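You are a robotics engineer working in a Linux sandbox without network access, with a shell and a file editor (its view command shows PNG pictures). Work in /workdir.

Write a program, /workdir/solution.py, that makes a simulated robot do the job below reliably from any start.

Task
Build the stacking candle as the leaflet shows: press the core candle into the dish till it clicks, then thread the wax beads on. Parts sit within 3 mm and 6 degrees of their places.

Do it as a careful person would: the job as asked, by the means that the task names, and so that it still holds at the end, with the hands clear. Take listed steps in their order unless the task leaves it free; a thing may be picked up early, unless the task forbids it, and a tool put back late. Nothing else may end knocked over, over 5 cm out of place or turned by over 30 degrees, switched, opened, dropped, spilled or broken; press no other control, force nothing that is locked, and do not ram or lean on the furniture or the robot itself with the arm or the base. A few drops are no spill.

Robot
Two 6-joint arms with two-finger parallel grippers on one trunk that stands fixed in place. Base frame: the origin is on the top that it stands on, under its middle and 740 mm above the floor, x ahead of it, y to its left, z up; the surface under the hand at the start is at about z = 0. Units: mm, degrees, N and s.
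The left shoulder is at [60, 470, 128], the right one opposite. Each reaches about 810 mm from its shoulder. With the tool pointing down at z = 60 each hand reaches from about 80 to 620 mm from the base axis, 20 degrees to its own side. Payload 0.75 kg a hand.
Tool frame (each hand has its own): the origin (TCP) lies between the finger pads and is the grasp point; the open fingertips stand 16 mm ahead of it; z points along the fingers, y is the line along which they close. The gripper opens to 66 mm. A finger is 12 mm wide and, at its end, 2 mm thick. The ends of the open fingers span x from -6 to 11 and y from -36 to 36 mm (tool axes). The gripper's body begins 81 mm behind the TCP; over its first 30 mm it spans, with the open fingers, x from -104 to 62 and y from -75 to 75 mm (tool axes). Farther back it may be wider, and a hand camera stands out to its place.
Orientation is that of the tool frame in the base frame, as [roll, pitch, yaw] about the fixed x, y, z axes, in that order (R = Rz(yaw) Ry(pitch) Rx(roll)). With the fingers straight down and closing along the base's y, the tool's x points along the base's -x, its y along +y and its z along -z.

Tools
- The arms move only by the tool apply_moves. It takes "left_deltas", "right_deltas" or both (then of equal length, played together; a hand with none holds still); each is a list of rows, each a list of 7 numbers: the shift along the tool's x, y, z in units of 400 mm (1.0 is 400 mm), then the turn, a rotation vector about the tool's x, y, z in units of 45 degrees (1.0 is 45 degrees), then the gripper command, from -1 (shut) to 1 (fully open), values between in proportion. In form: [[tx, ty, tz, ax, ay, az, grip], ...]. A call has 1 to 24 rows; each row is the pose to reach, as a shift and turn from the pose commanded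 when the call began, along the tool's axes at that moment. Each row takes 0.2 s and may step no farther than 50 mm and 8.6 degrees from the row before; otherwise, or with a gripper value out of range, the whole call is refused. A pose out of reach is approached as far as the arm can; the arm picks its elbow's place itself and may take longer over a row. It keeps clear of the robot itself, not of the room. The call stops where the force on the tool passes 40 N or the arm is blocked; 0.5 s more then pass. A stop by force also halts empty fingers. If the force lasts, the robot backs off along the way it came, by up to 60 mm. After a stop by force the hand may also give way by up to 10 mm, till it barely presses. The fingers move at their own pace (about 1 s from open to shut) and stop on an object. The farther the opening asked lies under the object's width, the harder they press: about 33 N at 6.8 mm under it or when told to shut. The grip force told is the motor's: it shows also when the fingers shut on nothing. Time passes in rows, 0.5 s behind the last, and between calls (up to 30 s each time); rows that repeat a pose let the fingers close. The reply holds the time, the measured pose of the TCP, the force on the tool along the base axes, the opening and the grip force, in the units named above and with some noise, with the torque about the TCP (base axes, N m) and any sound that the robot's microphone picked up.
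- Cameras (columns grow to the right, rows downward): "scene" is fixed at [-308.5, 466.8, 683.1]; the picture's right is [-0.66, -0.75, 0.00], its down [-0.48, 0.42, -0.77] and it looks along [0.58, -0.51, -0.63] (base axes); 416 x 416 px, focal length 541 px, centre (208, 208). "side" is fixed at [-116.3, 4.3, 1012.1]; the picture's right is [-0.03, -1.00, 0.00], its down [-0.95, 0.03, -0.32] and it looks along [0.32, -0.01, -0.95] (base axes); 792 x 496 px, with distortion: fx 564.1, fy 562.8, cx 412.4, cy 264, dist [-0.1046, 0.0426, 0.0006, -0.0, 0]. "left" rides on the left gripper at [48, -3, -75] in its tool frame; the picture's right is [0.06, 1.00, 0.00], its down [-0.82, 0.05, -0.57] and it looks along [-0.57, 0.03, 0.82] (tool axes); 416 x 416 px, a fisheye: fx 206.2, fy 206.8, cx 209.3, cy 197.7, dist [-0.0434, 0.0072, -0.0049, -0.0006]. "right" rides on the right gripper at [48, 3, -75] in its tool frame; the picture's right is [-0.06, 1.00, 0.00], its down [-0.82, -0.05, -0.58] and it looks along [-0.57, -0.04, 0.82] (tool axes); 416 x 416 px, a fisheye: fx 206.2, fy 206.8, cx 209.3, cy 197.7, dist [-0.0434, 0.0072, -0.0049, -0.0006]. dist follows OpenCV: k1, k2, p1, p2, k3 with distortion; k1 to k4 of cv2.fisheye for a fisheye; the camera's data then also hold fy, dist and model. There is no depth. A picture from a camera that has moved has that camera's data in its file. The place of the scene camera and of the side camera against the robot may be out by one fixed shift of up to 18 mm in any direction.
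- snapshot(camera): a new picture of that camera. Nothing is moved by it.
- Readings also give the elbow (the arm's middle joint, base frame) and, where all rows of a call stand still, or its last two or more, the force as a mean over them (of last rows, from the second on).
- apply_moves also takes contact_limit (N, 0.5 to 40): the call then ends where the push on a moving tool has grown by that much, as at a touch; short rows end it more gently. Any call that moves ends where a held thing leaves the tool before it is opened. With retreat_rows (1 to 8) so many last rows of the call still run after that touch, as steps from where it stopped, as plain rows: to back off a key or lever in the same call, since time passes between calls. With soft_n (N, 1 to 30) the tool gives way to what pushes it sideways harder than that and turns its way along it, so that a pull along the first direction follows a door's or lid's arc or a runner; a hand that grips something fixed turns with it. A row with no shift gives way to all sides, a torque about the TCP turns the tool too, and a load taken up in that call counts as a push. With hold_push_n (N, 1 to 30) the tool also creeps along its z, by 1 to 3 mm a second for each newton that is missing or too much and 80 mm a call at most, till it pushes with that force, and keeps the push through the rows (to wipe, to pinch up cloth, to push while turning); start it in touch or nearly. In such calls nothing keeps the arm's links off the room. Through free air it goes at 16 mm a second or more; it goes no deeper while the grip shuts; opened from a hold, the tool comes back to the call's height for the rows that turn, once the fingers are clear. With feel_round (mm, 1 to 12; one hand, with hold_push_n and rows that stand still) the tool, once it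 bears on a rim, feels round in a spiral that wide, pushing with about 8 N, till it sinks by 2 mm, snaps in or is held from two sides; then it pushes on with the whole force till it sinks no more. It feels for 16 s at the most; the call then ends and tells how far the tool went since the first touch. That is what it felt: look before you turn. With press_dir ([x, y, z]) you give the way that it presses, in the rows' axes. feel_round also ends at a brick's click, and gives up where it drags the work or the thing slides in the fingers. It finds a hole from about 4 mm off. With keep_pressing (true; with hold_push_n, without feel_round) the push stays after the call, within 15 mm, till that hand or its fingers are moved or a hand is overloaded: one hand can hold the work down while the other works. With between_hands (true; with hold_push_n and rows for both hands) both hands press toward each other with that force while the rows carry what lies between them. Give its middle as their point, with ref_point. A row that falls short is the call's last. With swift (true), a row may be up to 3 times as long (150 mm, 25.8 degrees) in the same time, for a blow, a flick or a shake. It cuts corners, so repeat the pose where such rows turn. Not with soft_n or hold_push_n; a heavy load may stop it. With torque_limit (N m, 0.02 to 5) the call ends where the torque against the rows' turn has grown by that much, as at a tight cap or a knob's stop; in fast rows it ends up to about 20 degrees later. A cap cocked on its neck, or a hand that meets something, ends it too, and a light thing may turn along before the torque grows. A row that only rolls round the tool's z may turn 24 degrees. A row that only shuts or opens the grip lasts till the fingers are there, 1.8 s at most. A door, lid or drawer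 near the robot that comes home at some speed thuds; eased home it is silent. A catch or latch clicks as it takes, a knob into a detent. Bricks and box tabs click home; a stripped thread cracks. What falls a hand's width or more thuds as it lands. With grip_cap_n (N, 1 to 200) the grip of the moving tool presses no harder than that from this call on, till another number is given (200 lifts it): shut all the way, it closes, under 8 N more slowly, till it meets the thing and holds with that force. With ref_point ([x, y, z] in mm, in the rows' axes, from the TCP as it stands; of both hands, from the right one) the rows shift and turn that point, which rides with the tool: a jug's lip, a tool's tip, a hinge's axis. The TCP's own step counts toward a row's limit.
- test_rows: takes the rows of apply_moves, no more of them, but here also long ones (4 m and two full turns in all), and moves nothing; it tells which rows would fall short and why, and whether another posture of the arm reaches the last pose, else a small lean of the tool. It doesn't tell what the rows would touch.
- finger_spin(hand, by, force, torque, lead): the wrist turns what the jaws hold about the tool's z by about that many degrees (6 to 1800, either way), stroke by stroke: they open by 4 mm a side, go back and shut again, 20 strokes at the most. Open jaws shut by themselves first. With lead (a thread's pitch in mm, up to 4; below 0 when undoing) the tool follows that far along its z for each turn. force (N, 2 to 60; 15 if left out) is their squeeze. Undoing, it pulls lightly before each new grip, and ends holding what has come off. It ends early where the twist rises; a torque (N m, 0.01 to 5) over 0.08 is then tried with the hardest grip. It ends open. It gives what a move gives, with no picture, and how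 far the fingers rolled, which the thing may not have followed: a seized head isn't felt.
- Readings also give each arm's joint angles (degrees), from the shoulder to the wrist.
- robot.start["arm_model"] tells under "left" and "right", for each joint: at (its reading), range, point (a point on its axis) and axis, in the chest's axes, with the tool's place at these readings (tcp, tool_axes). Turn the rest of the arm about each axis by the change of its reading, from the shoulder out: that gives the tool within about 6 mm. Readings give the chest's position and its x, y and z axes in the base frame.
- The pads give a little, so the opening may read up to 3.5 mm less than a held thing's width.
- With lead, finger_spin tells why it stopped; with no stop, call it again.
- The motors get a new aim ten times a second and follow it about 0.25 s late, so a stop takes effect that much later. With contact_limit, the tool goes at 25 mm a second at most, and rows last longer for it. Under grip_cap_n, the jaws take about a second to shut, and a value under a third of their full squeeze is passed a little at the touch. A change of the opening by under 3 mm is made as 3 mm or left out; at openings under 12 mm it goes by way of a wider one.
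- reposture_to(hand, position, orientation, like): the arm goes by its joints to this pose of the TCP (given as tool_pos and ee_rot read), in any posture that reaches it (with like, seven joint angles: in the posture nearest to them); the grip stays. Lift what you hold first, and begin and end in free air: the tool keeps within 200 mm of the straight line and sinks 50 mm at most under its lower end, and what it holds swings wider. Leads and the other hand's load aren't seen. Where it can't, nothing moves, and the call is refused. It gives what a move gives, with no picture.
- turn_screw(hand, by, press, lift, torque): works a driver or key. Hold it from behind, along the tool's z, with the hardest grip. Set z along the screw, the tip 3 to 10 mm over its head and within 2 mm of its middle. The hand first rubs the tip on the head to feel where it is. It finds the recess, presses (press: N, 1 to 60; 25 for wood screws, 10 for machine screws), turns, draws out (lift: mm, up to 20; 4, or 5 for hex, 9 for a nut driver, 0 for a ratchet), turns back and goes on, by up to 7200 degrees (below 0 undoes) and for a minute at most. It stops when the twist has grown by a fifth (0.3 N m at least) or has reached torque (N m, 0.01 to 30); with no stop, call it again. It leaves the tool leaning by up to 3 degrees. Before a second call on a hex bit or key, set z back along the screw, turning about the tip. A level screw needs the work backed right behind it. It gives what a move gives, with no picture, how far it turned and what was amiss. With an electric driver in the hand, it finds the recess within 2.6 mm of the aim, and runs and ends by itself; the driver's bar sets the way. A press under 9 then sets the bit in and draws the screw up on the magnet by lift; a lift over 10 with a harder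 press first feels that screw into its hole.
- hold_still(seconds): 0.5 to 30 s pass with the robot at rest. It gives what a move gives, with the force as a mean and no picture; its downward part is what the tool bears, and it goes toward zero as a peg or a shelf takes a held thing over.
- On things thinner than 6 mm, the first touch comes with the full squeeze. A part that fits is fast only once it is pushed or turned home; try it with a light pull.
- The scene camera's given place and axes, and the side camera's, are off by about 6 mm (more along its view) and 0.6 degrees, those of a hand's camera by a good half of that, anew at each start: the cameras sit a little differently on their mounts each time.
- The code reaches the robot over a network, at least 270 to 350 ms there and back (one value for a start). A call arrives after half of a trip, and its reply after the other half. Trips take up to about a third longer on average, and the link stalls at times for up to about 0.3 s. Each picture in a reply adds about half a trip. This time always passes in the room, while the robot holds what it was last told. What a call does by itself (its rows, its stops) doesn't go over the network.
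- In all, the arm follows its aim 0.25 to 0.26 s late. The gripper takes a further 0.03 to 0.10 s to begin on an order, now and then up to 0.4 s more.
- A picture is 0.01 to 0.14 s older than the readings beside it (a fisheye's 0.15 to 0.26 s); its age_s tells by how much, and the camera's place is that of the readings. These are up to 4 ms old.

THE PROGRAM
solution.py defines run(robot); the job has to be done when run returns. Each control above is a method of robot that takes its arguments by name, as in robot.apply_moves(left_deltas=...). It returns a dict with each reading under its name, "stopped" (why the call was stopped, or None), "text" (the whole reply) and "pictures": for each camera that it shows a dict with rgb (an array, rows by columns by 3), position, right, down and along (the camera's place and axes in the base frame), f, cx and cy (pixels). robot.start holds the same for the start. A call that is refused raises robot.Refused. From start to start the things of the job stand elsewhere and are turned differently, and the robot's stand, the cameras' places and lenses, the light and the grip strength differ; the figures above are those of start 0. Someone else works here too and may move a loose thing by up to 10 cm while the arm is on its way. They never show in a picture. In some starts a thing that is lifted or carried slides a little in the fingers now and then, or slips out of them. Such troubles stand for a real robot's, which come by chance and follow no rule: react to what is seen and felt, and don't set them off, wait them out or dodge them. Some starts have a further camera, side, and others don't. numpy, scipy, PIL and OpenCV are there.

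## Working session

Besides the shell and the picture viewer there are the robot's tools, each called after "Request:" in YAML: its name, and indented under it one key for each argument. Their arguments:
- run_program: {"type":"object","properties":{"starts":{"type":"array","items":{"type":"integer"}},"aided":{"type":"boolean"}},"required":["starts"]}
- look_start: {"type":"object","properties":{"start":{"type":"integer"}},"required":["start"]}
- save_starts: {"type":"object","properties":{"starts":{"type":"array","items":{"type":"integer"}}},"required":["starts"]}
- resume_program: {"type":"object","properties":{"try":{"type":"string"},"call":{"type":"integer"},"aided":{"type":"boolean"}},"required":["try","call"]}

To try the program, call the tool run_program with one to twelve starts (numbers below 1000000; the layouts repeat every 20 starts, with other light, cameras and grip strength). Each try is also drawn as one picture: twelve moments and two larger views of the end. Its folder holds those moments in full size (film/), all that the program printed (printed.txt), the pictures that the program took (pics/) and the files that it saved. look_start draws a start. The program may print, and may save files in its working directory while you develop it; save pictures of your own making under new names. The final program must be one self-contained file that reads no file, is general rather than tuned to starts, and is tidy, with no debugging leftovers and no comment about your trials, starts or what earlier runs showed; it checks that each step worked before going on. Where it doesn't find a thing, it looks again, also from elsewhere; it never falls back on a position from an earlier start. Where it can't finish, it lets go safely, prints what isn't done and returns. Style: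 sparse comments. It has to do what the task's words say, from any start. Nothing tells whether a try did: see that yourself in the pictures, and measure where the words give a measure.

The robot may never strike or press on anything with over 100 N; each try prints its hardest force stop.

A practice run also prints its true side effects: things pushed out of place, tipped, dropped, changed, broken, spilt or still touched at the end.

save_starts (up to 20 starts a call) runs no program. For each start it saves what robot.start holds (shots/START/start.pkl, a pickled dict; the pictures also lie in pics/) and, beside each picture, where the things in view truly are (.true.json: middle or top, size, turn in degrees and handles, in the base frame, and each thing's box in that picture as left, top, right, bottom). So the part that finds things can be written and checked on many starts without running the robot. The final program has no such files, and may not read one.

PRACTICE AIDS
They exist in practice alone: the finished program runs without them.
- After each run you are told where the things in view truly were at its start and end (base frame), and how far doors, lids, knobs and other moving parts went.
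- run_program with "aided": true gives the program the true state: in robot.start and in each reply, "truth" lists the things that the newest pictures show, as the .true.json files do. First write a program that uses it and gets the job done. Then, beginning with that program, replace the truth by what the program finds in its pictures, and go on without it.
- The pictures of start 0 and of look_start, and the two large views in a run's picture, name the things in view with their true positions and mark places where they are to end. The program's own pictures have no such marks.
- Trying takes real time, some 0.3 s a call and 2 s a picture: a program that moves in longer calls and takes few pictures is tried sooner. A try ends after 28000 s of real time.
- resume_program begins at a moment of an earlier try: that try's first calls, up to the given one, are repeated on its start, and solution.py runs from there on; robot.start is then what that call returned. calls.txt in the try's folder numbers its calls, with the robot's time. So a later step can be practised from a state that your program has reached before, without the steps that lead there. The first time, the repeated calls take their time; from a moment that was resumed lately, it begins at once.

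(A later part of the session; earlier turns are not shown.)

```bash
cd /workdir/src; cat d_arm.py e_scene.py
```

```text
# ---------------------------------------------------------------- arms

def pose_in(reply, name):
    return (np.array(reply[name + '_tool_pos'], float),
            Rotation.from_euler('xyz', reply[name + '_ee_rot'], degrees=True).as_matrix())


class Arm:
    """An arm's state, and how its true pose differs from its readings, learnt from views of the board."""
    # Doubt in the joint zeros, shoulder place, base lean, link lengths, tool offset and camera turn.
    DOUBT = np.array([2.5, 1, 1, 4, 2.5, 2.5, 30, 10, 2, 0.3, 0.3, 2, 2, 1.5, 1.5, 1.5, 0.4, 0.4, 0.4])
    SCATTER = np.array([1.5, 1.5, 1.5, 0.25, 0.25, 0.25])

    def __init__(self, name, start):
        self.name, self.side = name, 1 if name == 'left' else -1
        self.shoulder = np.array([60.0, 470.0 * self.side, 128.0])
        self.read(start)
        self.command = pose_in(start, name)
        self.grip = OPEN
        self.lag = np.array([[-0.1, 0.1], [-1.5, 0], [-0.7, 0.05], [0, 0.25], [-0.35, 0.05], [-0.2, 0.1]])
        self.error, self.prior, self.doubt = np.zeros(19), self.DOUBT.copy(), np.diag(self.DOUBT ** 2)
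        self.shift, self.twist = np.zeros(3), np.eye(3)
        self.sightings, self.gains, self.mounts = [], [], []
        self.load = self.held = self.origin = None
        self.synced = self.parked = False
        picture, (p, R) = start['pictures'][name], self.command
        axes = Rotation.from_matrix(np.array([picture[k] for k in ('right', 'down', 'along')]).T).as_matrix()
        self.mount = R.T @ (picture['position'] - p), R.T @ axes
        self.find_fingers(picture)

    def read(self, reply):
        self.q = self.joints(*pose_in(reply, self.name))
        self.angles, self.opening = list(reply[self.name + '_joint angles']), reply[self.name + '_gripper_width']
        self.force = np.array(reply[self.name + '_ft_force'])

    def joints(self, p, R):
        return inverse(p - self.shoulder, R)

    def nominal(self, q):
        p, R, _ = forward(q)
        return p + self.shoulder, R

    def model(self, q, error):
        p, R, elbow = forward(q + error[:6], UPPER + error[11], FORE + error[12])
        lean, base = rot([*error[9:11], 0]), self.shoulder + error[6:9]
        return (p + R @ error[13:16]) @ lean.T + base, lean @ R, elbow @ lean.T + base

    def pose(self, q=None):
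        p, R, _ = self.model(self.q if q is None else q, self.error)
        return p + self.shift, self.twist @ R

    def solve(self, p, R):
        """The joint readings at which the tool truly has this pose."""
        e = self.error
        lean = rot([*e[9:11], 0])
        R = lean.T @ self.twist.T @ R
        p = (p - self.shift - self.shoulder - e[6:9]) @ lean - R @ e[13:16]
        return inverse(p, R, UPPER + e[11], FORE + e[12]) - e[:6]

    def slack(self, q):
        """Degrees left to the nearest joint limit; nor may the arm stretch or swing its elbow far out."""
        sideways = self.side * 300 * np.sin(np.radians(q[..., :2])).prod(-1)
        stretch = (q[..., 2] - 24) / 2
        return np.min([np.minimum(q - LIMITS[:, 0], LIMITS[:, 1] - q).min(-1), (85 - sideways) / 4, stretch], 0)

    def spheres(self, q, opening, loaded=True):
        """Middles and radii of spheres that cover the hand, its load and the forearm."""
        p, R, elbow = self.model(q, self.error)
        hand = [np.c_[finger_cuts(opening).reshape(-1, 3), np.zeros(8 * len(FINGER))], BODY + [0, 0, 0, 3]]
        if self.load and loaded:
            balls = self.load.balls()
            hand.append(np.c_[self.held[0] + balls[:, :3] @ self.held[1].T, balls[:, 3]])
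        hand, wrist = np.vstack(hand), (p - R[..., 2] * HAND)[..., None, :]
        forearm = wrist + (elbow[..., None, :] - wrist) * np.linspace(0.15, 0.75, 4)[:, None]
        X = np.concatenate([p[..., None, :] + hand[:, :3] @ inv(R), forearm], -2)
        return X + self.shift, np.r_[hand[:, 3], np.full(4, 40)]

    def holds(self, part):
        return self.opening > 0.6 * part.width

    def take(self, part, p, R):
        """Notes how the part sits in the hand, whose pose is given."""
        self.load, self.held = part, (R.T @ (part.p - p), R.T @ part.R)

    def view(self, picture, opening):
        mount = self.mount[0], rot(self.error[16:]) @ self.mount[1]
        view = View(picture, *self.model(self.q, self.error)[:2], mount, opening)
        if self.gains:
            view.balance(np.median(self.gains[-9:], 0))
        return view

    def find_fingers(self, picture):
        """Corrects the camera's place on the hand by where the open fingers show."""
        view = self.view(picture, OPEN)
        view.clear[:] = 1
        tips = Fingertips(view)
        if fit([view], tips, [4, 4, 5, 0.01, 0.01, 0.01], (20, 14, 10, 6, 3, 3))[0] > 0.55:
            self.mounts.append(self.mount[0] - view.R.T @ (tips.p - view.p))
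            self.mount = np.median(self.mounts, 0), self.mount[1]

    def misfit(self, error, q, p, R, turn):
        """How the poses seen (with the camera's turn then assumed) differ from those of the model."""
        at, axes, _ = self.model(q, error)
        seen = R @ turn @ rot(error[16:]).T
        eye = (R - seen) @ self.mount[0]
        return np.concatenate([p + eye - at, rotvec(seen @ inv(axes))], -1)

    def locate(self, view, board):
        """Fixes the view's pose by the board's edges and learns from it. Tells whether that worked."""
        guess, turn, view.board = (view.p, view.R), rot(self.error[16:]), board
        here, *near = (self.misfit(self.error + step, self.q, *guess, turn) for step in [0, *0.01 * np.eye(19)])
        slope = (np.array(near) - here) * 100
        spread = slope.T @ self.doubt @ slope + np.diag(self.SCATTER ** 2)
        reach = np.clip(14 * np.sqrt(np.trace(spread[3:, 3:])), 8, 36)
        reaches, found = np.geomspace(reach, 3, 7 if reach > 12 else 4), []
        for shift in (0, -25, 25, -50, 50) if len(self.sightings) < 3 else (0,):
            start = view.p = guess[0] + shift * board.R[:, 1]
            view.R = guess[1]
            share, matched, gained = fit([view], board, spread, reaches, mover=view)
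            found.append((matched * (1 - abs(shift) / 300), share, gained, start, view.p, view.R))
        matched, share, gained, start, view.p, view.R = max(found, key=lambda f: f[0])
        if share < 0.45 or matched < 20:
            view.p, view.R = guess
            return False
        moved = np.r_[view.p - start, rotvec(view.R @ guess[1].T)]
        faint = gained + 1e-3 * np.diag(self.SCATTER ** -2)
        free = np.linalg.solve(faint, (gained + np.linalg.inv(spread)) @ moved)
        whiten = np.linalg.cholesky(np.linalg.inv(np.linalg.inv(faint) + np.diag(self.SCATTER ** 2) / 2)).T
        self.sightings.append((self.q, view.p, view.R, turn, whiten, free - moved))
        self.learn()
        return True

    def learn(self):
        q, p, R, turn, whiten, rest = map(np.array, zip(*self.sightings))
        near = 0.3 + 0.7 * np.exp(-(norm((q - self.q) * [1, 1, 1, 0.5, 0.5, 0.5]) / 40) ** 2)

        def residual(error):
            r = (whiten @ (self.misfit(error, q, p, R, turn) + rest)[..., None])[..., 0]
            return np.r_[(r * (near / (1 + (r * r).sum(1) / 40) ** 0.25)[:, None]).ravel(), error / self.prior]

        best = least_squares(residual, self.error, x_scale=self.DOUBT, max_nfev=8)
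        self.error, self.doubt = best.x, np.linalg.inv(best.jac.T @ best.jac)

    def recentre(self, things):
        """Turns and shifts the frame, with these things in it, till this arm stands where it does on the trunk."""
        turn, base = spin(2, -self.error[0]), self.shoulder + self.error[6:9] * [1, 1, 0]
        both, shift = np.kron(np.eye(2), turn), self.shoulder - turn @ base
        for thing in things:
            thing.p, thing.R = turn @ thing.p + shift, turn @ thing.R
        self.sightings = [(q, turn @ p + shift, turn @ R, camera, whiten @ both.T, both @ rest)
                          for q, p, R, camera, whiten, rest in self.sightings]
        self.error[[0, 6, 7]] = 0

    def anchor(self, view):
        """Makes the poses near here agree with this view."""
        p, R, _ = self.model(self.q, self.error)
        self.shift, self.twist = view.p - p, view.R @ R.T


# ---------------------------------------------------------------- the scene

def mean_over(votes, mask):
    return cv2.filter2D(votes, -1, mask / mask.sum(), borderType=cv2.BORDER_CONSTANT)


def mean_around(votes, inner, outer):
    d = norm(grid(*[np.arange(-20, 21) * Scene.CELL] * 2))
    return mean_over(votes, (d > inner) & (d < outer))


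def patches(votes, radius):
    """Where the votes form a round patch with nothing like it around."""
    return mean_around(votes, -1, radius) - mean_around(votes, radius + 7, radius + 20)


def stripes(votes, axes):
    """Where the votes form a stripe as long as the core, with nothing like it on either side."""
    along, across = np.moveaxis(grid(*[np.arange(-26, 27) * Scene.CELL] * 2) @ axes, -1, 0)
    inner, *sides = (mean_over(votes, (np.abs(along) < 100) & (np.abs(across - off) < 5)) for off in (0, 17, -17))
    return inner - np.max(sides, 0)


class Scene:
    """Where the board, the parts and the obstacles are."""
    CELL, MAST = 4, 55.0

    def __init__(self):
        self.board, self.mast = None, np.zeros(2)
        self.dish, self.core, self.beads = Dish(), Core(), make_beads()
        self.holder = Part('holder', WOOD, [(-11, 22), (11, 22)])
        self.cells = grid(range(-120, 660, self.CELL), range(-560, 560, self.CELL), [0])[:, :, 0]

    def things(self, skip=()):
        return [t for t in (self.dish, self.core, self.holder, *self.beads) if t.p is not None and t not in skip]

    def place_holder(self):
        """The holder is where the core stands."""
        self.holder.p = np.r_[self.core.p[:2], Board.TOP + self.holder.half]

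    def distance(self, X, skip=()):
        """How far points are from the mast and the parts."""
        return np.min([norm(X[..., :2] - self.mast) - self.MAST] + [t.distance(X) for t in self.things(skip)], 0)

    def overhang(self, X):
        """How far points lie behind the board, and how far beyond its ends."""
        over = (X - self.board.p) @ self.board.R
        return np.array([over[..., 0] - Board.HALF[0], np.abs(over[..., 1]) - Board.HALF[1]])

    def leeway(self, X, extra=0):
        """How far points are from where other things may stand: behind the board and beyond its ends."""
        behind, beside = self.overhang(X) - extra
        return np.minimum(outside(25 - behind, X[..., 2] - 270), outside(30 - beside, X[..., 2] - 170))

    def bounds(self, X, extra=0):
        """How far points are from where the leaning leaflet or a wall must be reckoned with."""
        behind, beside = self.overhang(X) - extra
        return np.minimum(70 + 0.35 * X[..., 2] - behind, outside(240 - beside, X[..., 2] - 270))

    def clearance(self, X, skip=()):
        if self.core.p is None and self.dish.p is None:
            return np.minimum(self.distance(X), X[..., 2] - 240)
        return np.min([self.distance(X, skip), self.board.distance(X), self.leeway(X)], 0)

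    def floor(self, X, part):
        """The height of what a part would rest on at these points."""
        below = [] if part is self.dish else self.things((part, self.core, *self.dish.mounted))
        return np.max([Board.TOP * (self.board.beyond(X) < 0)] + [thing.roof(X) for thing in below], 0)

    def rest(self, part, floor=Board.TOP):
        """Lets the part tip till it rests on a level floor of this height."""
        axis = part.R[:, 2]
        if part.standing:
            part.R = swing(axis, UP * np.sign(axis[2])) @ part.R
        for step in () if part.standing else [5] * 9 + [1] * 5:
            turns = rot(np.vstack([0 * UP, circle(12) * step])) @ part.R
            part.R = turns[np.argmax((turns[:, 2] @ part.corners.T).min(1) + 0.06 * step * (np.arange(13) == 0))]
        part.p = np.r_[part.p[:2], floor - (part.corners @ part.R[2]).min()]

    def examine(self, part, views, reach=10, thorough=False):
        """Fits a part near where it is thought to be: on a level floor, or propped up where the floor has steps."""
        start, eye, fits = part.p, np.mean([view.eye for view in views], 0), []
        beyond, upright = self.board.beyond(start), part.standing and part not in self.beads
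        floors = [Board.TOP] * int(beyond < 8) + [0] * int(beyond > (part.radius - 16 if part.standing else -8))
        steps = not upright and np.ptp(self.floor(part.placed(part.skin() * 1.3), part)) > 4
        if part is self.core:
            part.sunk = 2 * self.holder.half * upright
        for k, R in enumerate([part.R] + part.attitudes() * thorough):
            for floor in floors + [None] * int(steps):
                part.p, part.R = start, R
                if floor is None and k:
                    X = part.placed(part.skin())
                    part.p = start + UP * np.max(self.floor(X, part) - X[:, 2])
                elif floor is not None:
                    if k and part.standing and angle(R[:, 2], UP) % 180 > 1:
                        continue
                    self.rest(part, floor)
                flat = floor is not None and part.standing
                lean, rise = (0.3, 0.4) if flat else (5, 1.5) if floor is not None else (7, 4 if k else 2)
                part.p = start + (start - eye) * (part.p[2] - start[2]) / min(start[2] - eye[2], -60)
                for reaches, doubt in ((np.geomspace(reach * 1.5, 5, 3), reach), ((4, 3), 2)):
                    if floor is not None:
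                        self.rest(part, floor)
                    turn = 0.01 if flat and not part.sides else 20
                    share, matched, _ = fit(views, part, [doubt, doubt, rise, lean, lean, turn], reaches)
                if floor is not None and not flat:
                    part.p[2] = max(part.p[2], floor - (part.corners @ part.R[2]).min())
                propped = floor is None and (part is self.core or abs(part.R[2, 2]) < 0.982)
                trust = (1 if flat else 0.85 * (floor is not None or propped)) * (0.95 if k else 1)
                fits.append((share, matched, trust, part.p, part.R))
        return best_fit(part, fits) if fits else 0

    def examine_held(self, part, view):
        """Fits the part in the hand, which can only have slid and turned between the pads."""
        axes, (p, R), fits = np.kron(np.eye(2), view.R), (part.p, part.R), []
        spread = axes @ np.diag(part.PLAY ** 2) @ axes.T
        if part is self.core:
            spread[:3, :3] += np.outer(R[:, 2], R[:, 2]) * 3 ** 2
        turned = [(2, turn, 0.65 if part.sides else 0.8) for turn in (-36, -18, 18, 36) if part in self.beads]
        for wider, turn, trust in [(1, 0, 1), (4, 0, 0.85), *turned]:
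            if turn and fits[0][0] > 0.56 and not part.tumbled:
                break
            part.p, part.R = p, rot(view.R[:, 1] * turn) @ R
            reaches = (14, 9, 6, 4, 3) if wider == 1 else (26, 20, 14, 9, 6, 4, 3)
            share, matched, _ = fit([view], part, spread * wider ** 2, reaches, swell=part.SWELL)
            fits.append((share, matched, trust, part.p, part.R))
        return best_fit(part, fits)

    def examine_dish(self, view, load=None, lean=0.25):
        """Fits the dish, with the core if that is in. Tells whether it is there."""
        if load:
            view.hide(view.project(load.placed(load.corners * 1.05)))
        self.rest(self.dish)
        before = self.dish.p, self.dish.R
        share, matched, _ = fit([view], self.dish, [5, 5, 0.5, lean, lean, 0.01], (16, 10, 6, 4, 3))
        there = share > 0.3 and share * matched > 7
        if not there:
            self.dish.p, self.dish.R = before
        self.dish.carry()
        return there

    def examine_seat(self, part, view):
        """Tells whether the view shows the part mounted in its place."""
        seat, before = self.dish.seat(part), part.p
        part.p, part.R = seat, self.board.R
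        if part is self.core:
            part.sunk = Dish.DEPTH
        share, matched, _ = fit([view], part, [2, 2, 2, 2, 2, 4], (8, 5, 4, 3))
        off, part.p = norm(part.p - seat), before
        return share > (0.48 if part.light else 0.3) and matched > 10 and off < 6

    def update(self, part, view):
        """Follows up the part in a new view, and any bead that has been moved. Tells whether the part shows."""
        for bead in self.beads:
            if bead is not part and bead not in self.dish.mounted and norm(bead.p - view.eye) < 350:
                before = bead.p, bead.R
                moved = not self.confirm(bead, view) and self.seek(bead, [view], around=bead.p, least=0.55)
                if not moved or norm(bead.p - before[0]) < 25 or view.shows(bead.placed(bead.corners)) < 0.9:
                    bead.p, bead.R = before
        return self.confirm(part, view, thorough=part is not self.core) or self.seek(part, [view], around=part.p)

    def confirm(self, part, view, thorough=False):
        before = part.p, part.R
        if view.shows(part.p) and self.examine(part, [view], thorough=thorough) > 0.4:
            return True
        part.p, part.R = before
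        return False

    def votes(self, likeness, views, z):
        """How much the views speak for a colour at each cell at this height."""
        X, total, weight = self.cells + z * UP, 0, 0.15
        for view in views:
            rgb, clear = view.sample(view.project(X))
            sight = clear * ramp(angle(X - view.eye, -UP), 80, 40)
            total, weight = total + likeness(rgb) * sight, weight + sight
        return total / weight

    def charts(self, part, views):
        """Charts of where the part is likely to be, each with its height and turn there."""
        if part is not self.core:
            for z in (22, 42) if part.tumbled else (22,):
                yield patches(self.votes(part.likeness, views, z), 0.45 * part.width), z, np.eye(3)
            return
        shaft = np.mean([patches(self.votes(part.likeness, views, z), 5) for z in range(50, 181, 26)], 0)
        yield shaft * (self.board.beyond(self.cells) < 100 * part.tumbled), Board.TOP + part.half, np.eye(3)
        for z in (12, 26) if part.tumbled else ():
            votes = self.votes(part.likeness, views, z)
            for R in aim(np.arange(0, 180, 5), 90):
                yield stripes(votes, R[:2, [2, 1]]), z, R

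    def guesses(self, part, views, around):
        """Likely poses of a part, from its colour."""
        charts, heights, turns = zip(*self.charts(part, views))
        bare = np.maximum(self.votes(WOOD, views, 0), self.board.beyond(self.cells) < 0)
        allowed = (self.bounds(self.cells) > 5) | (mean_around(bare, 30, 46) > 0.45)  # not the leaflet's pictures
        allowed &= norm(self.cells[..., :2] - self.mast) > self.MAST + 5
        if around is not None:
            allowed &= norm((self.cells - around)[..., :2]) < 125
        for other in self.things((part, self.holder, self.dish) if part is self.core else (part, *self.dish.mounted)):
            allowed &= norm((self.cells - other.p)[..., :2]) > min(other.radius, 25)
        for _ in range(3):
            k, i, j = np.unravel_index(np.argmax(np.array(charts) * allowed), np.shape(charts))
            if charts[k][i, j] < 0.08:
                return
            allowed &= norm(self.cells - self.cells[i, j]) > 35
            yield self.cells[i, j] + heights[k] * UP, turns[k], charts[k][i, j]

    def seek(self, part, views, around=None, least=0.42):
        """Looks for a part anywhere in these views. Tells whether it was found."""
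        before, found = (part.p, part.R), []
        for part.p, part.R, vote in list(self.guesses(part, views, around)):
            near = sorted(views, key=lambda v: norm(v.eye - part.p) + 1000 * (not v.shows(part.p)))[:3]
            if not found or vote > 0.4 * found[0][2]:
                share = self.examine(part, [v for v in near if v.shows(part.p)] or near, thorough=True)
                found.append((share + 0.5 * vote, share, vote, part.p, part.R))
        _, share, _, *pose = max(found, key=lambda f: f[0], default=(0, 0, 0))
        part.p, part.R = pose if share > least else before
        if part is self.dish:
            part.carry()
        return share > least
```

```bash
cd /workdir/src; cat f_motion.py g_plan.py
```

```text
# ---------------------------------------------------------------- moving and looking

class Rig:
    """The robot with its soft arms, and the moves and looks that it can make."""
    CLOSE = np.array([0.12, 0.15, 0.15, 0.4, 0.25, 0.5])
    MARGIN = 30.0

    def __init__(self, robot):
        self.robot, self.scene = robot, Scene()
        self.arms = [Arm(name, robot.start) for name in ('left', 'right')]
        self.random = np.random.default_rng(0)
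        self.clicked = False

    def call(self, arm, command, tool, **arguments):
        try:
            reply = getattr(self.robot, tool)(**arguments)
        except self.robot.Refused as refusal:
            arm.synced = False
            raise Trouble(f'a move was refused: {refusal}') from None
        arm.command, arm.parked = command, False
        arm.synced &= 'out of reach' not in reply['text']
        for each in self.arms:
            each.read(reply)
            if reply['stopped']:
                each.command, each.synced = pose_in(reply, each.name), False
        self.clicked |= 'snap' in str(reply.get('heard'))
        if arm.load and not arm.holds(arm.load):
            raise Trouble(f'the {arm.load.name} left the fingers')
        if reply['stopped']:
            raise Trouble(f'the {arm.name} arm was stopped: {reply["stopped"]}')

    def play(self, arm, commands):
        """Commands these joint angles, one to a row."""
        (p0, R0), (p, R) = arm.command, arm.nominal(np.array(commands))
        rows = np.c_[(p - p0) @ R0 / 400, rotvec(R0.T @ R) / 45, np.full(len(p), 2 * arm.grip / OPEN - 1)]
        self.call(arm, (p[-1], R[-1]), 'apply_moves', **{arm.name + '_deltas': rows.tolist()})

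    def set_grip(self, arm, opening):
        arm.grip = min(opening, OPEN)
        self.play(arm, [arm.joints(*arm.command)] * 4)

    def sync(self, arm, p, R):
        """A short move by the joints, after which the commanded pose is known exactly."""
        angles = Rotation.from_matrix(R).as_euler('xyz', degrees=True).tolist()
        self.call(arm, (p, R), 'reposture_to', hand=arm.name, position=p.tolist(), orientation=angles, like=arm.angles)
        arm.synced = True

    def resync(self, arm):
        if not arm.synced:
            with suppress(Trouble):
                self.sync(arm, *arm.command)

    def drive(self, arm, aims, insist=False, free=True):
        """Leads the joints through these readings, commanding each one ahead by what it trails."""
        start, command = arm.q, arm.joints(*arm.command)
        low, high = arm.lag.T
        if insist:
            low, high = np.minimum(low, command - start), np.maximum(high, command - start)
        held, way, commands = start, np.zeros(6), [command]
        for q in aims:
            moving = np.abs(q - held) > self.CLOSE
            held, way = np.where(moving, q, held), np.where(moving, np.sign(q - held), way)
            commands.append(np.where(way == 0, command, q + np.where(way > 0, high, low)))
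        self.play(arm, ndimage.uniform_filter1d(commands + commands[-1:], 3, axis=0, mode='nearest'))
        if free:
            for j in np.flatnonzero((arm.q - start) * way > 0.25):
                known = arm.lag[j, int(way[j] > 0)]
                arm.lag[j, int(way[j] > 0)] += 0.4 * np.clip(commands[-1][j] - arm.q[j] - known, -0.5, 0.5)

    def follow(self, arm, path, pace, free=True):
        p, R = arm.nominal(path)
        steps = np.maximum(norm(np.diff(p, axis=0)) / pace, norm(rotvec(R[1:] @ inv(R[:-1]))) / 6.5)
        way = np.r_[0, np.cumsum(steps + 1e-6)]
        calls = int(way[-1] / 13) + 1
        for k in range(calls):
            t = np.linspace(0, 1, int(1.5 * way[-1] / calls) + 3)[1:]
            at = (k + t * t * (3 - 2 * t)) * way[-1] / calls
            self.drive(arm, np.array([np.interp(at, way, joint) for joint in path.T]).T, free=free)

    def reach(self, arm, p, R, pace=15, settle=0, free=True):
        """Moves the tool in a straight line to this true pose."""
        (p0, R0), t = arm.pose(), np.linspace(0, 1, 12)[:, None]
        path = arm.solve(p0 + (p - p0) * t, rot(rotvec(R @ R0.T) * t) @ R0)
        if arm.slack(path).min() < min(-3, arm.slack(arm.q) - 0.5):
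            raise Trouble(f'a pose is out of the {arm.name} arm\'s reach')
        if (np.abs(path[-1] - arm.q) > self.CLOSE).any():
            self.follow(arm, path, pace, free)
        for _ in range(settle):
            if (np.abs(path[-1] - arm.q) > self.CLOSE).any() and norm(arm.pose()[0] - p) > 0.7:
                self.drive(arm, path[[-1, -1]], insist=True, free=free)

    def route(self, arm, goal):
        """The corners of a way by the joints that keeps clear of everything."""
        opening = arm.opening if arm.load else max(arm.grip, arm.opening)
        ends, radii = arm.spheres(np.array([arm.q, goal]), opening)
        room = self.scene.clearance(ends, [arm.load]) - radii
        slack = min(arm.slack(arm.q), arm.slack(goal), 0) - 1

        def clear(q, margin):
            X = arm.spheres(q, opening)[0]
            wanted = np.minimum(margin, (room[:, None] - 2 + margin / 150 * norm(X - ends[:, None])).min(0))
            return (self.scene.clearance(X, [arm.load]) - radii > wanted).all(-1) & (arm.slack(q) > slack)

        for margin in (self.MARGIN, self.MARGIN / 2, self.MARGIN / 4):
            nodes = arm.q + (goal - arm.q) * self.random.uniform(-0.3, 1.3, (300, 1)).clip(0, 1)
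            nodes += self.random.normal(0, [12, 15, 15, 15, 15, 15], (300, 6)) * self.random.uniform(0.3, 1.5, (300, 1))
            nodes = np.vstack([arm.q, goal, nodes[clear(nodes, margin * 1.3)]])
            cost = norm((nodes[:, None] - nodes) * [1, 1, 1, 0.4, 0.5, 0.3]) + 12
            for _ in range(400):
                before, way = dijkstra(cost, indices=1, return_predecessors=True)[1], [0]
                while before[way[-1]] >= 0:
                    way.append(before[way[-1]])
                if way[-1] != 1:
                    break
                for a, b in zip(way, way[1:]):
                    if not clear(np.linspace(nodes[a], nodes[b], int(cost[a, b] / 1.5)), margin).all():
                        cost[a, b] = cost[b, a] = 0
                        break
                else:
                    return nodes[way[1:]]
        raise Trouble(f'the {arm.name} arm finds no clear way')

    def travel(self, arm, p, R):
        for other in self.arms:
            if other is not arm and not other.parked:
                self.park(other)
        self.go(arm, p, R)

    def go(self, arm, p, R):
        self.resync(arm)
        arm.shift, arm.twist = np.zeros(3), np.eye(3)
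        for corner in self.route(arm, arm.solve(p, R)):
            self.follow(arm, np.linspace(arm.q, corner, 30), 25 if arm.load else 35)
        self.resync(arm)

    def park(self, arm):
        self.go(arm, np.array([330.0, 400.0 * arm.side, 320.0]), aim(-25 * arm.side, 10))
        arm.parked = True

    def rise(self, arm):
        """Lifts the hand from where it starts, leaning it outward as far as that needs."""
        p, R = pose_in(self.robot.start, arm.name)
        p[2] = max(p[2], 310)
        poses = rot(unit(np.cross(p - arm.shoulder, UP)) * np.arange(0, 51, 5)[:, None]) @ R
        self.sync(arm, p, poses[np.argmax(arm.slack(arm.joints(p, poses)).clip(None, 5))])

    def align(self, arm, picture):
        """Finds the board in an arm's first picture. The very first one fixes the frame."""
        view = arm.view(picture, arm.opening)
        seen = Board.seek(view)
        gain = seen and seen.gain(view)
        if gain is None:
            return None
        view.balance(gain)
        if self.scene.board is None:
            if fit([view], seen, [15, 15, 0.01, 0.01, 0.01, 3], (30, 20))[1] < 5:
                return None
            self.scene.board, arm.prior[[0, 6, 7]] = seen, (8, 60, 60)
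            arm.doubt = np.diag(arm.prior ** 2)
        board = self.scene.board
        turn = board.R @ seen.R.T
        view.p, view.R = board.p + turn @ (view.p - seen.p), turn @ view.R
        fit([view], board, [12, 12, 8, 4, 4, 4], (30, 20, 14, 10), mover=view)
        return view

    def look(self, arm):
        """A picture from the hand's camera, placed by the board's edges; None till the board has been seen."""
        picture = self.robot.snapshot(camera=arm.name)['pictures'][arm.name]
        if arm.opening > OPEN - 1 and len(arm.mounts) < 5:
            arm.find_fingers(picture)
        view = arm.view(picture, arm.opening) if arm.sightings else self.align(arm, picture)
        if view and arm.locate(view, self.scene.board):
            arm.anchor(view)
            gain = self.scene.board.gain(view)
            arm.gains += [] if gain is None else [gain]
        elif arm.sightings:
            view.p, view.R = arm.pose()
        return view if arm.sightings else None


# ---------------------------------------------------------------- choosing grips

class Planner(Rig):
    """Chooses the arm and the grip with which a part can be both picked up and put in its place."""
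    PAD, END = np.array([3.5, 0, 9.5]), np.array([3.5, 0, 16])
    BACK, LIFT = 75.0, 60.0

    def __init__(self, robot):
        super().__init__(robot)
        self.tried, self.aside, self.loyalty = [], None, 0

    def rate(self, arm, p, R, opening, part, spare=1.0):
        """The cost of each row of tool poses, endless where one is out of reach or touches something."""
        scene, q = self.scene, arm.solve(p, R)
        slack = arm.slack(q).min(-1)
        cost, able = np.full(len(q), np.inf), slack > spare
        if able.any():
            X, radii = arm.spheres(q[able], opening, loaded=False)
            extra = (scene.overhang(p[able, :1, None]) - 25).clip(0) if part else 0  # where a part lies, there is room
            ground, near, leeway, bounds = ((d - radii).min((1, 2)) for d in (
                scene.board.distance(X), scene.distance(X, [part]), scene.leeway(X, extra), scene.bounds(X, extra)))
            least = np.min([slack[able], near, 2 * ground, bounds], 0)
            cost[able] = (3 * np.exp(-slack[able] / 9) + 3 * np.exp(-near.clip(0) / 8)
                          + (15 - leeway).clip(0) / 20 + 3.5 * ramp(leeway, -15, -50)
                          + np.where(least > spare, 3 * ramp(least, 3.5, 1), np.inf))
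        return cost

    def opening_for(self, part):
        return min(part.width + 22, OPEN)

    def heights(self, part):
        """The heights of the part's middle between which it has to come straight down onto its place."""
        mouth = self.scene.dish.p[2]
        if part is self.scene.core:
            return mouth + part.half + 25, mouth + part.half - Dish.DEPTH - 12
        tip = mouth - Dish.DEPTH + 2 * self.scene.core.half
        return tip + part.half + 22, max(self.scene.dish.seat(part)[2] + 4, tip - 100)

    def placing(self, arm, part, held, spare=1.0):
        """The best turn of the part over the dish for this grip, with its cost."""
        turns = np.arange(0, 360, 7.5)
        Q = self.scene.board.R @ spin(2, turns)
        R = (Q @ held[1].T)[:, None]
        middles = self.scene.dish.p * [1, 1, 0] + np.linspace(*self.heights(part), 3)[:, None] * UP
        p = middles - R @ held[0]
        p = np.concatenate([p, p[:, -1:] - R[..., 2] * self.BACK / 2], 1)
        cost = self.rate(arm, p, R, self.opening_for(part), part, spare)
        if part.light and part is not self.scene.core:
            cost += 0.8 * (R[:, 0, :, 2] @ self.scene.board.R[:, 0]).clip(0)  # it would not show against the leaflet
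        if part.sides or part.flutes:
            cost += 2.5 * (turns % (360 / (part.sides or part.flutes)) != 0)
        return cost.min(), Q[cost.argmin()]

    def taking(self, arm, part, p, R, spare=1.0):
        """The cost of coming in to each of these tool poses, and of lifting the part from there."""
        p, R = p[:, None], R[:, None]
        p = np.concatenate([p, p - R[..., 2] * self.BACK / 2, p - R[..., 2] * self.BACK, p + UP * self.LIFT], 1)
        return self.rate(arm, p, R, self.opening_for(part), part, spare)

    def grips(self, part, tilts):
        """Each arm's best grip at these tilts to the part's axis: cost, arm, pose in the hand, the part's axes."""
        azimuths = np.arange(90, 450, 360 / part.sides if part.sides else 15)
        for axes in [part.R] + [part.R @ FLIP] * part.reversible:
            for tilt in tilts:
                if part.half * abs(np.cos(np.radians(tilt))) > 80:
                    continue
                spots = part.grips(tilt)
                along, up, price = np.tile(spots, (len(azimuths), 1)).T[..., None]
                turn = inv(aim(azimuths.repeat(len(spots)), tilt))
                R = axes @ inv(turn)
                offset = self.PAD - along * turn[..., 2] - up * R[:, 2] * [1, 0, 1]
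                p = part.p - (R @ offset[..., None])[..., 0]
                for arm in self.arms:
                    cost = self.taking(arm, part, p, R) + price[:, 0] + 2 * alike(R, self.tried, 25)
                    cost -= self.loyalty * ramp(norm(arm.solve(p - R[..., 2] * self.BACK, R) - arm.q), 40, 0)
                    k = cost.argmin()
                    if np.isfinite(cost[k]):
                        yield cost[k], arm, (offset[k], turn[k]), axes

    def direct(self, part):
        """The best grip with which the part can go straight to its place, if there is any."""
        options = [(cost + self.placing(arm, part, held)[0] + abs(angle(held[1][:, 2], -UP) - 40) / 15, arm, held, axes)
                   for cost, arm, held, axes in self.grips(part, (20, 28, 34, 40, 45, 55, 65))]
        cost, *best = min(options, key=lambda option: option[0], default=[np.inf])
        return best if cost < 11.5 else None

    def set_downs(self, part, arm, held):
        """Good ways to set the part down on the board with this grip: cost, the pose to let go in, the resting pose."""
        scene, settled = self.scene, copy(part)
        x, y, azimuth = grid(range(-90, 91, 45), range(-225, 226, 45), range(0, 360, 30)).reshape(-1, 3).T
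        places, turns = scene.board.p + np.c_[x, y, 0 * x] @ scene.board.R.T, spin(2, azimuth)
        for tilt in (0, 25, 45, 58, -25, -45):
            lean = settled.R = aim(0, tilt) @ held[1]
            settled.p = scene.board.p
            scene.rest(settled)
            tipping = angle(lean[:, 2], settled.R[:, 2])
            if tipping > (6 if part is scene.core else 36) or (part is scene.core and settled.standing):
                continue
            p, R = places + (2 - (part.corners @ lean[2]).min()) * UP, turns @ lean
            X = p[:, None] + part.skin()[::5] @ inv(R)
            room = np.minimum(scene.distance(X, [part]), 10 - scene.board.beyond(X)).min(1)
            free = np.flatnonzero(room > 15)
            tool = R[free] @ held[1].T
            cost = self.taking(arm, part, p[free] - tool @ held[0], tool) + 60 / room[free]
            upright = abs(settled.R[2, 2]) if part.reversible else settled.R[2, 2]
            cost += norm(p[free] - part.p) / 300 + tipping / 30 + 2 * (1 - upright)
            for price, k in sorted(zip(cost, free))[:20:5]:
                yield price, (p[k], R[k]), (np.r_[p[k, :2], settled.p[2]], turns[k] @ settled.R)

    def detour(self, part):
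        """A grip with which to set the part down so that it can then go to its place, or at least lies better."""
        tilts = (0, 20, 40, 65, 90, 115, 140, 160, -20, -40, -65, -90, -115, -140, -160)
        options = [(cost + price, grip, aside, rested)
                   for cost, *grip in sorted(self.grips(part, tilts), key=lambda option: option[0])[:10]
                   for price, aside, rested in self.set_downs(part, *grip[:2]) if np.isfinite(price)]
        options, before = sorted(options, key=lambda option: option[0]), (part.p, part.R)
        for _, grip, self.aside, (part.p, part.R) in options[:30]:
            works = self.direct(part)
            part.p, part.R = before
            if works:
                return grip
        if not options:
            part.lost = True
            raise Trouble(f'there is no way to take the {part.name}')
        _, grip, self.aside, _ = options[0]
        return grip

    def plan(self, part, loyalty=0.7):
        """The arm and the part's pose in that hand; `aside` tells where it has to be set down first.

        Loyalty is the bonus for a grip that the hand is already in line with.
        """
        self.aside, self.loyalty = None, loyalty
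        arm, held, part.R = self.direct(part) or self.detour(part)
        return arm, held

    def plan_pose(self, point, offset, tilts, heights, opening, part=None, unlike=()):
        """An arm and a tool pose that has the point at this offset, with room to move up and down."""
        azimuth, tilt = grid(range(0, 360, 15), tilts).reshape(-1, 2).T
        R = aim(azimuth, tilt)
        p = point - R @ offset
        way = p[:, None] + np.outer(heights, UP)
        cost = np.array([self.rate(arm, way, R[:, None], opening, part) + 0.5 * arm.parked for arm in self.arms])
        cost += tilt / 5 + 3 * alike(R, unlike, 70) + self.random.uniform(0, 0.5, cost.shape)
        if not np.isfinite(cost.min()):
            raise Trouble('a place is out of both hands\' reach')
        a, k = np.unravel_index(cost.argmin(), cost.shape)
        return self.arms[a], p[k], R[k]
```

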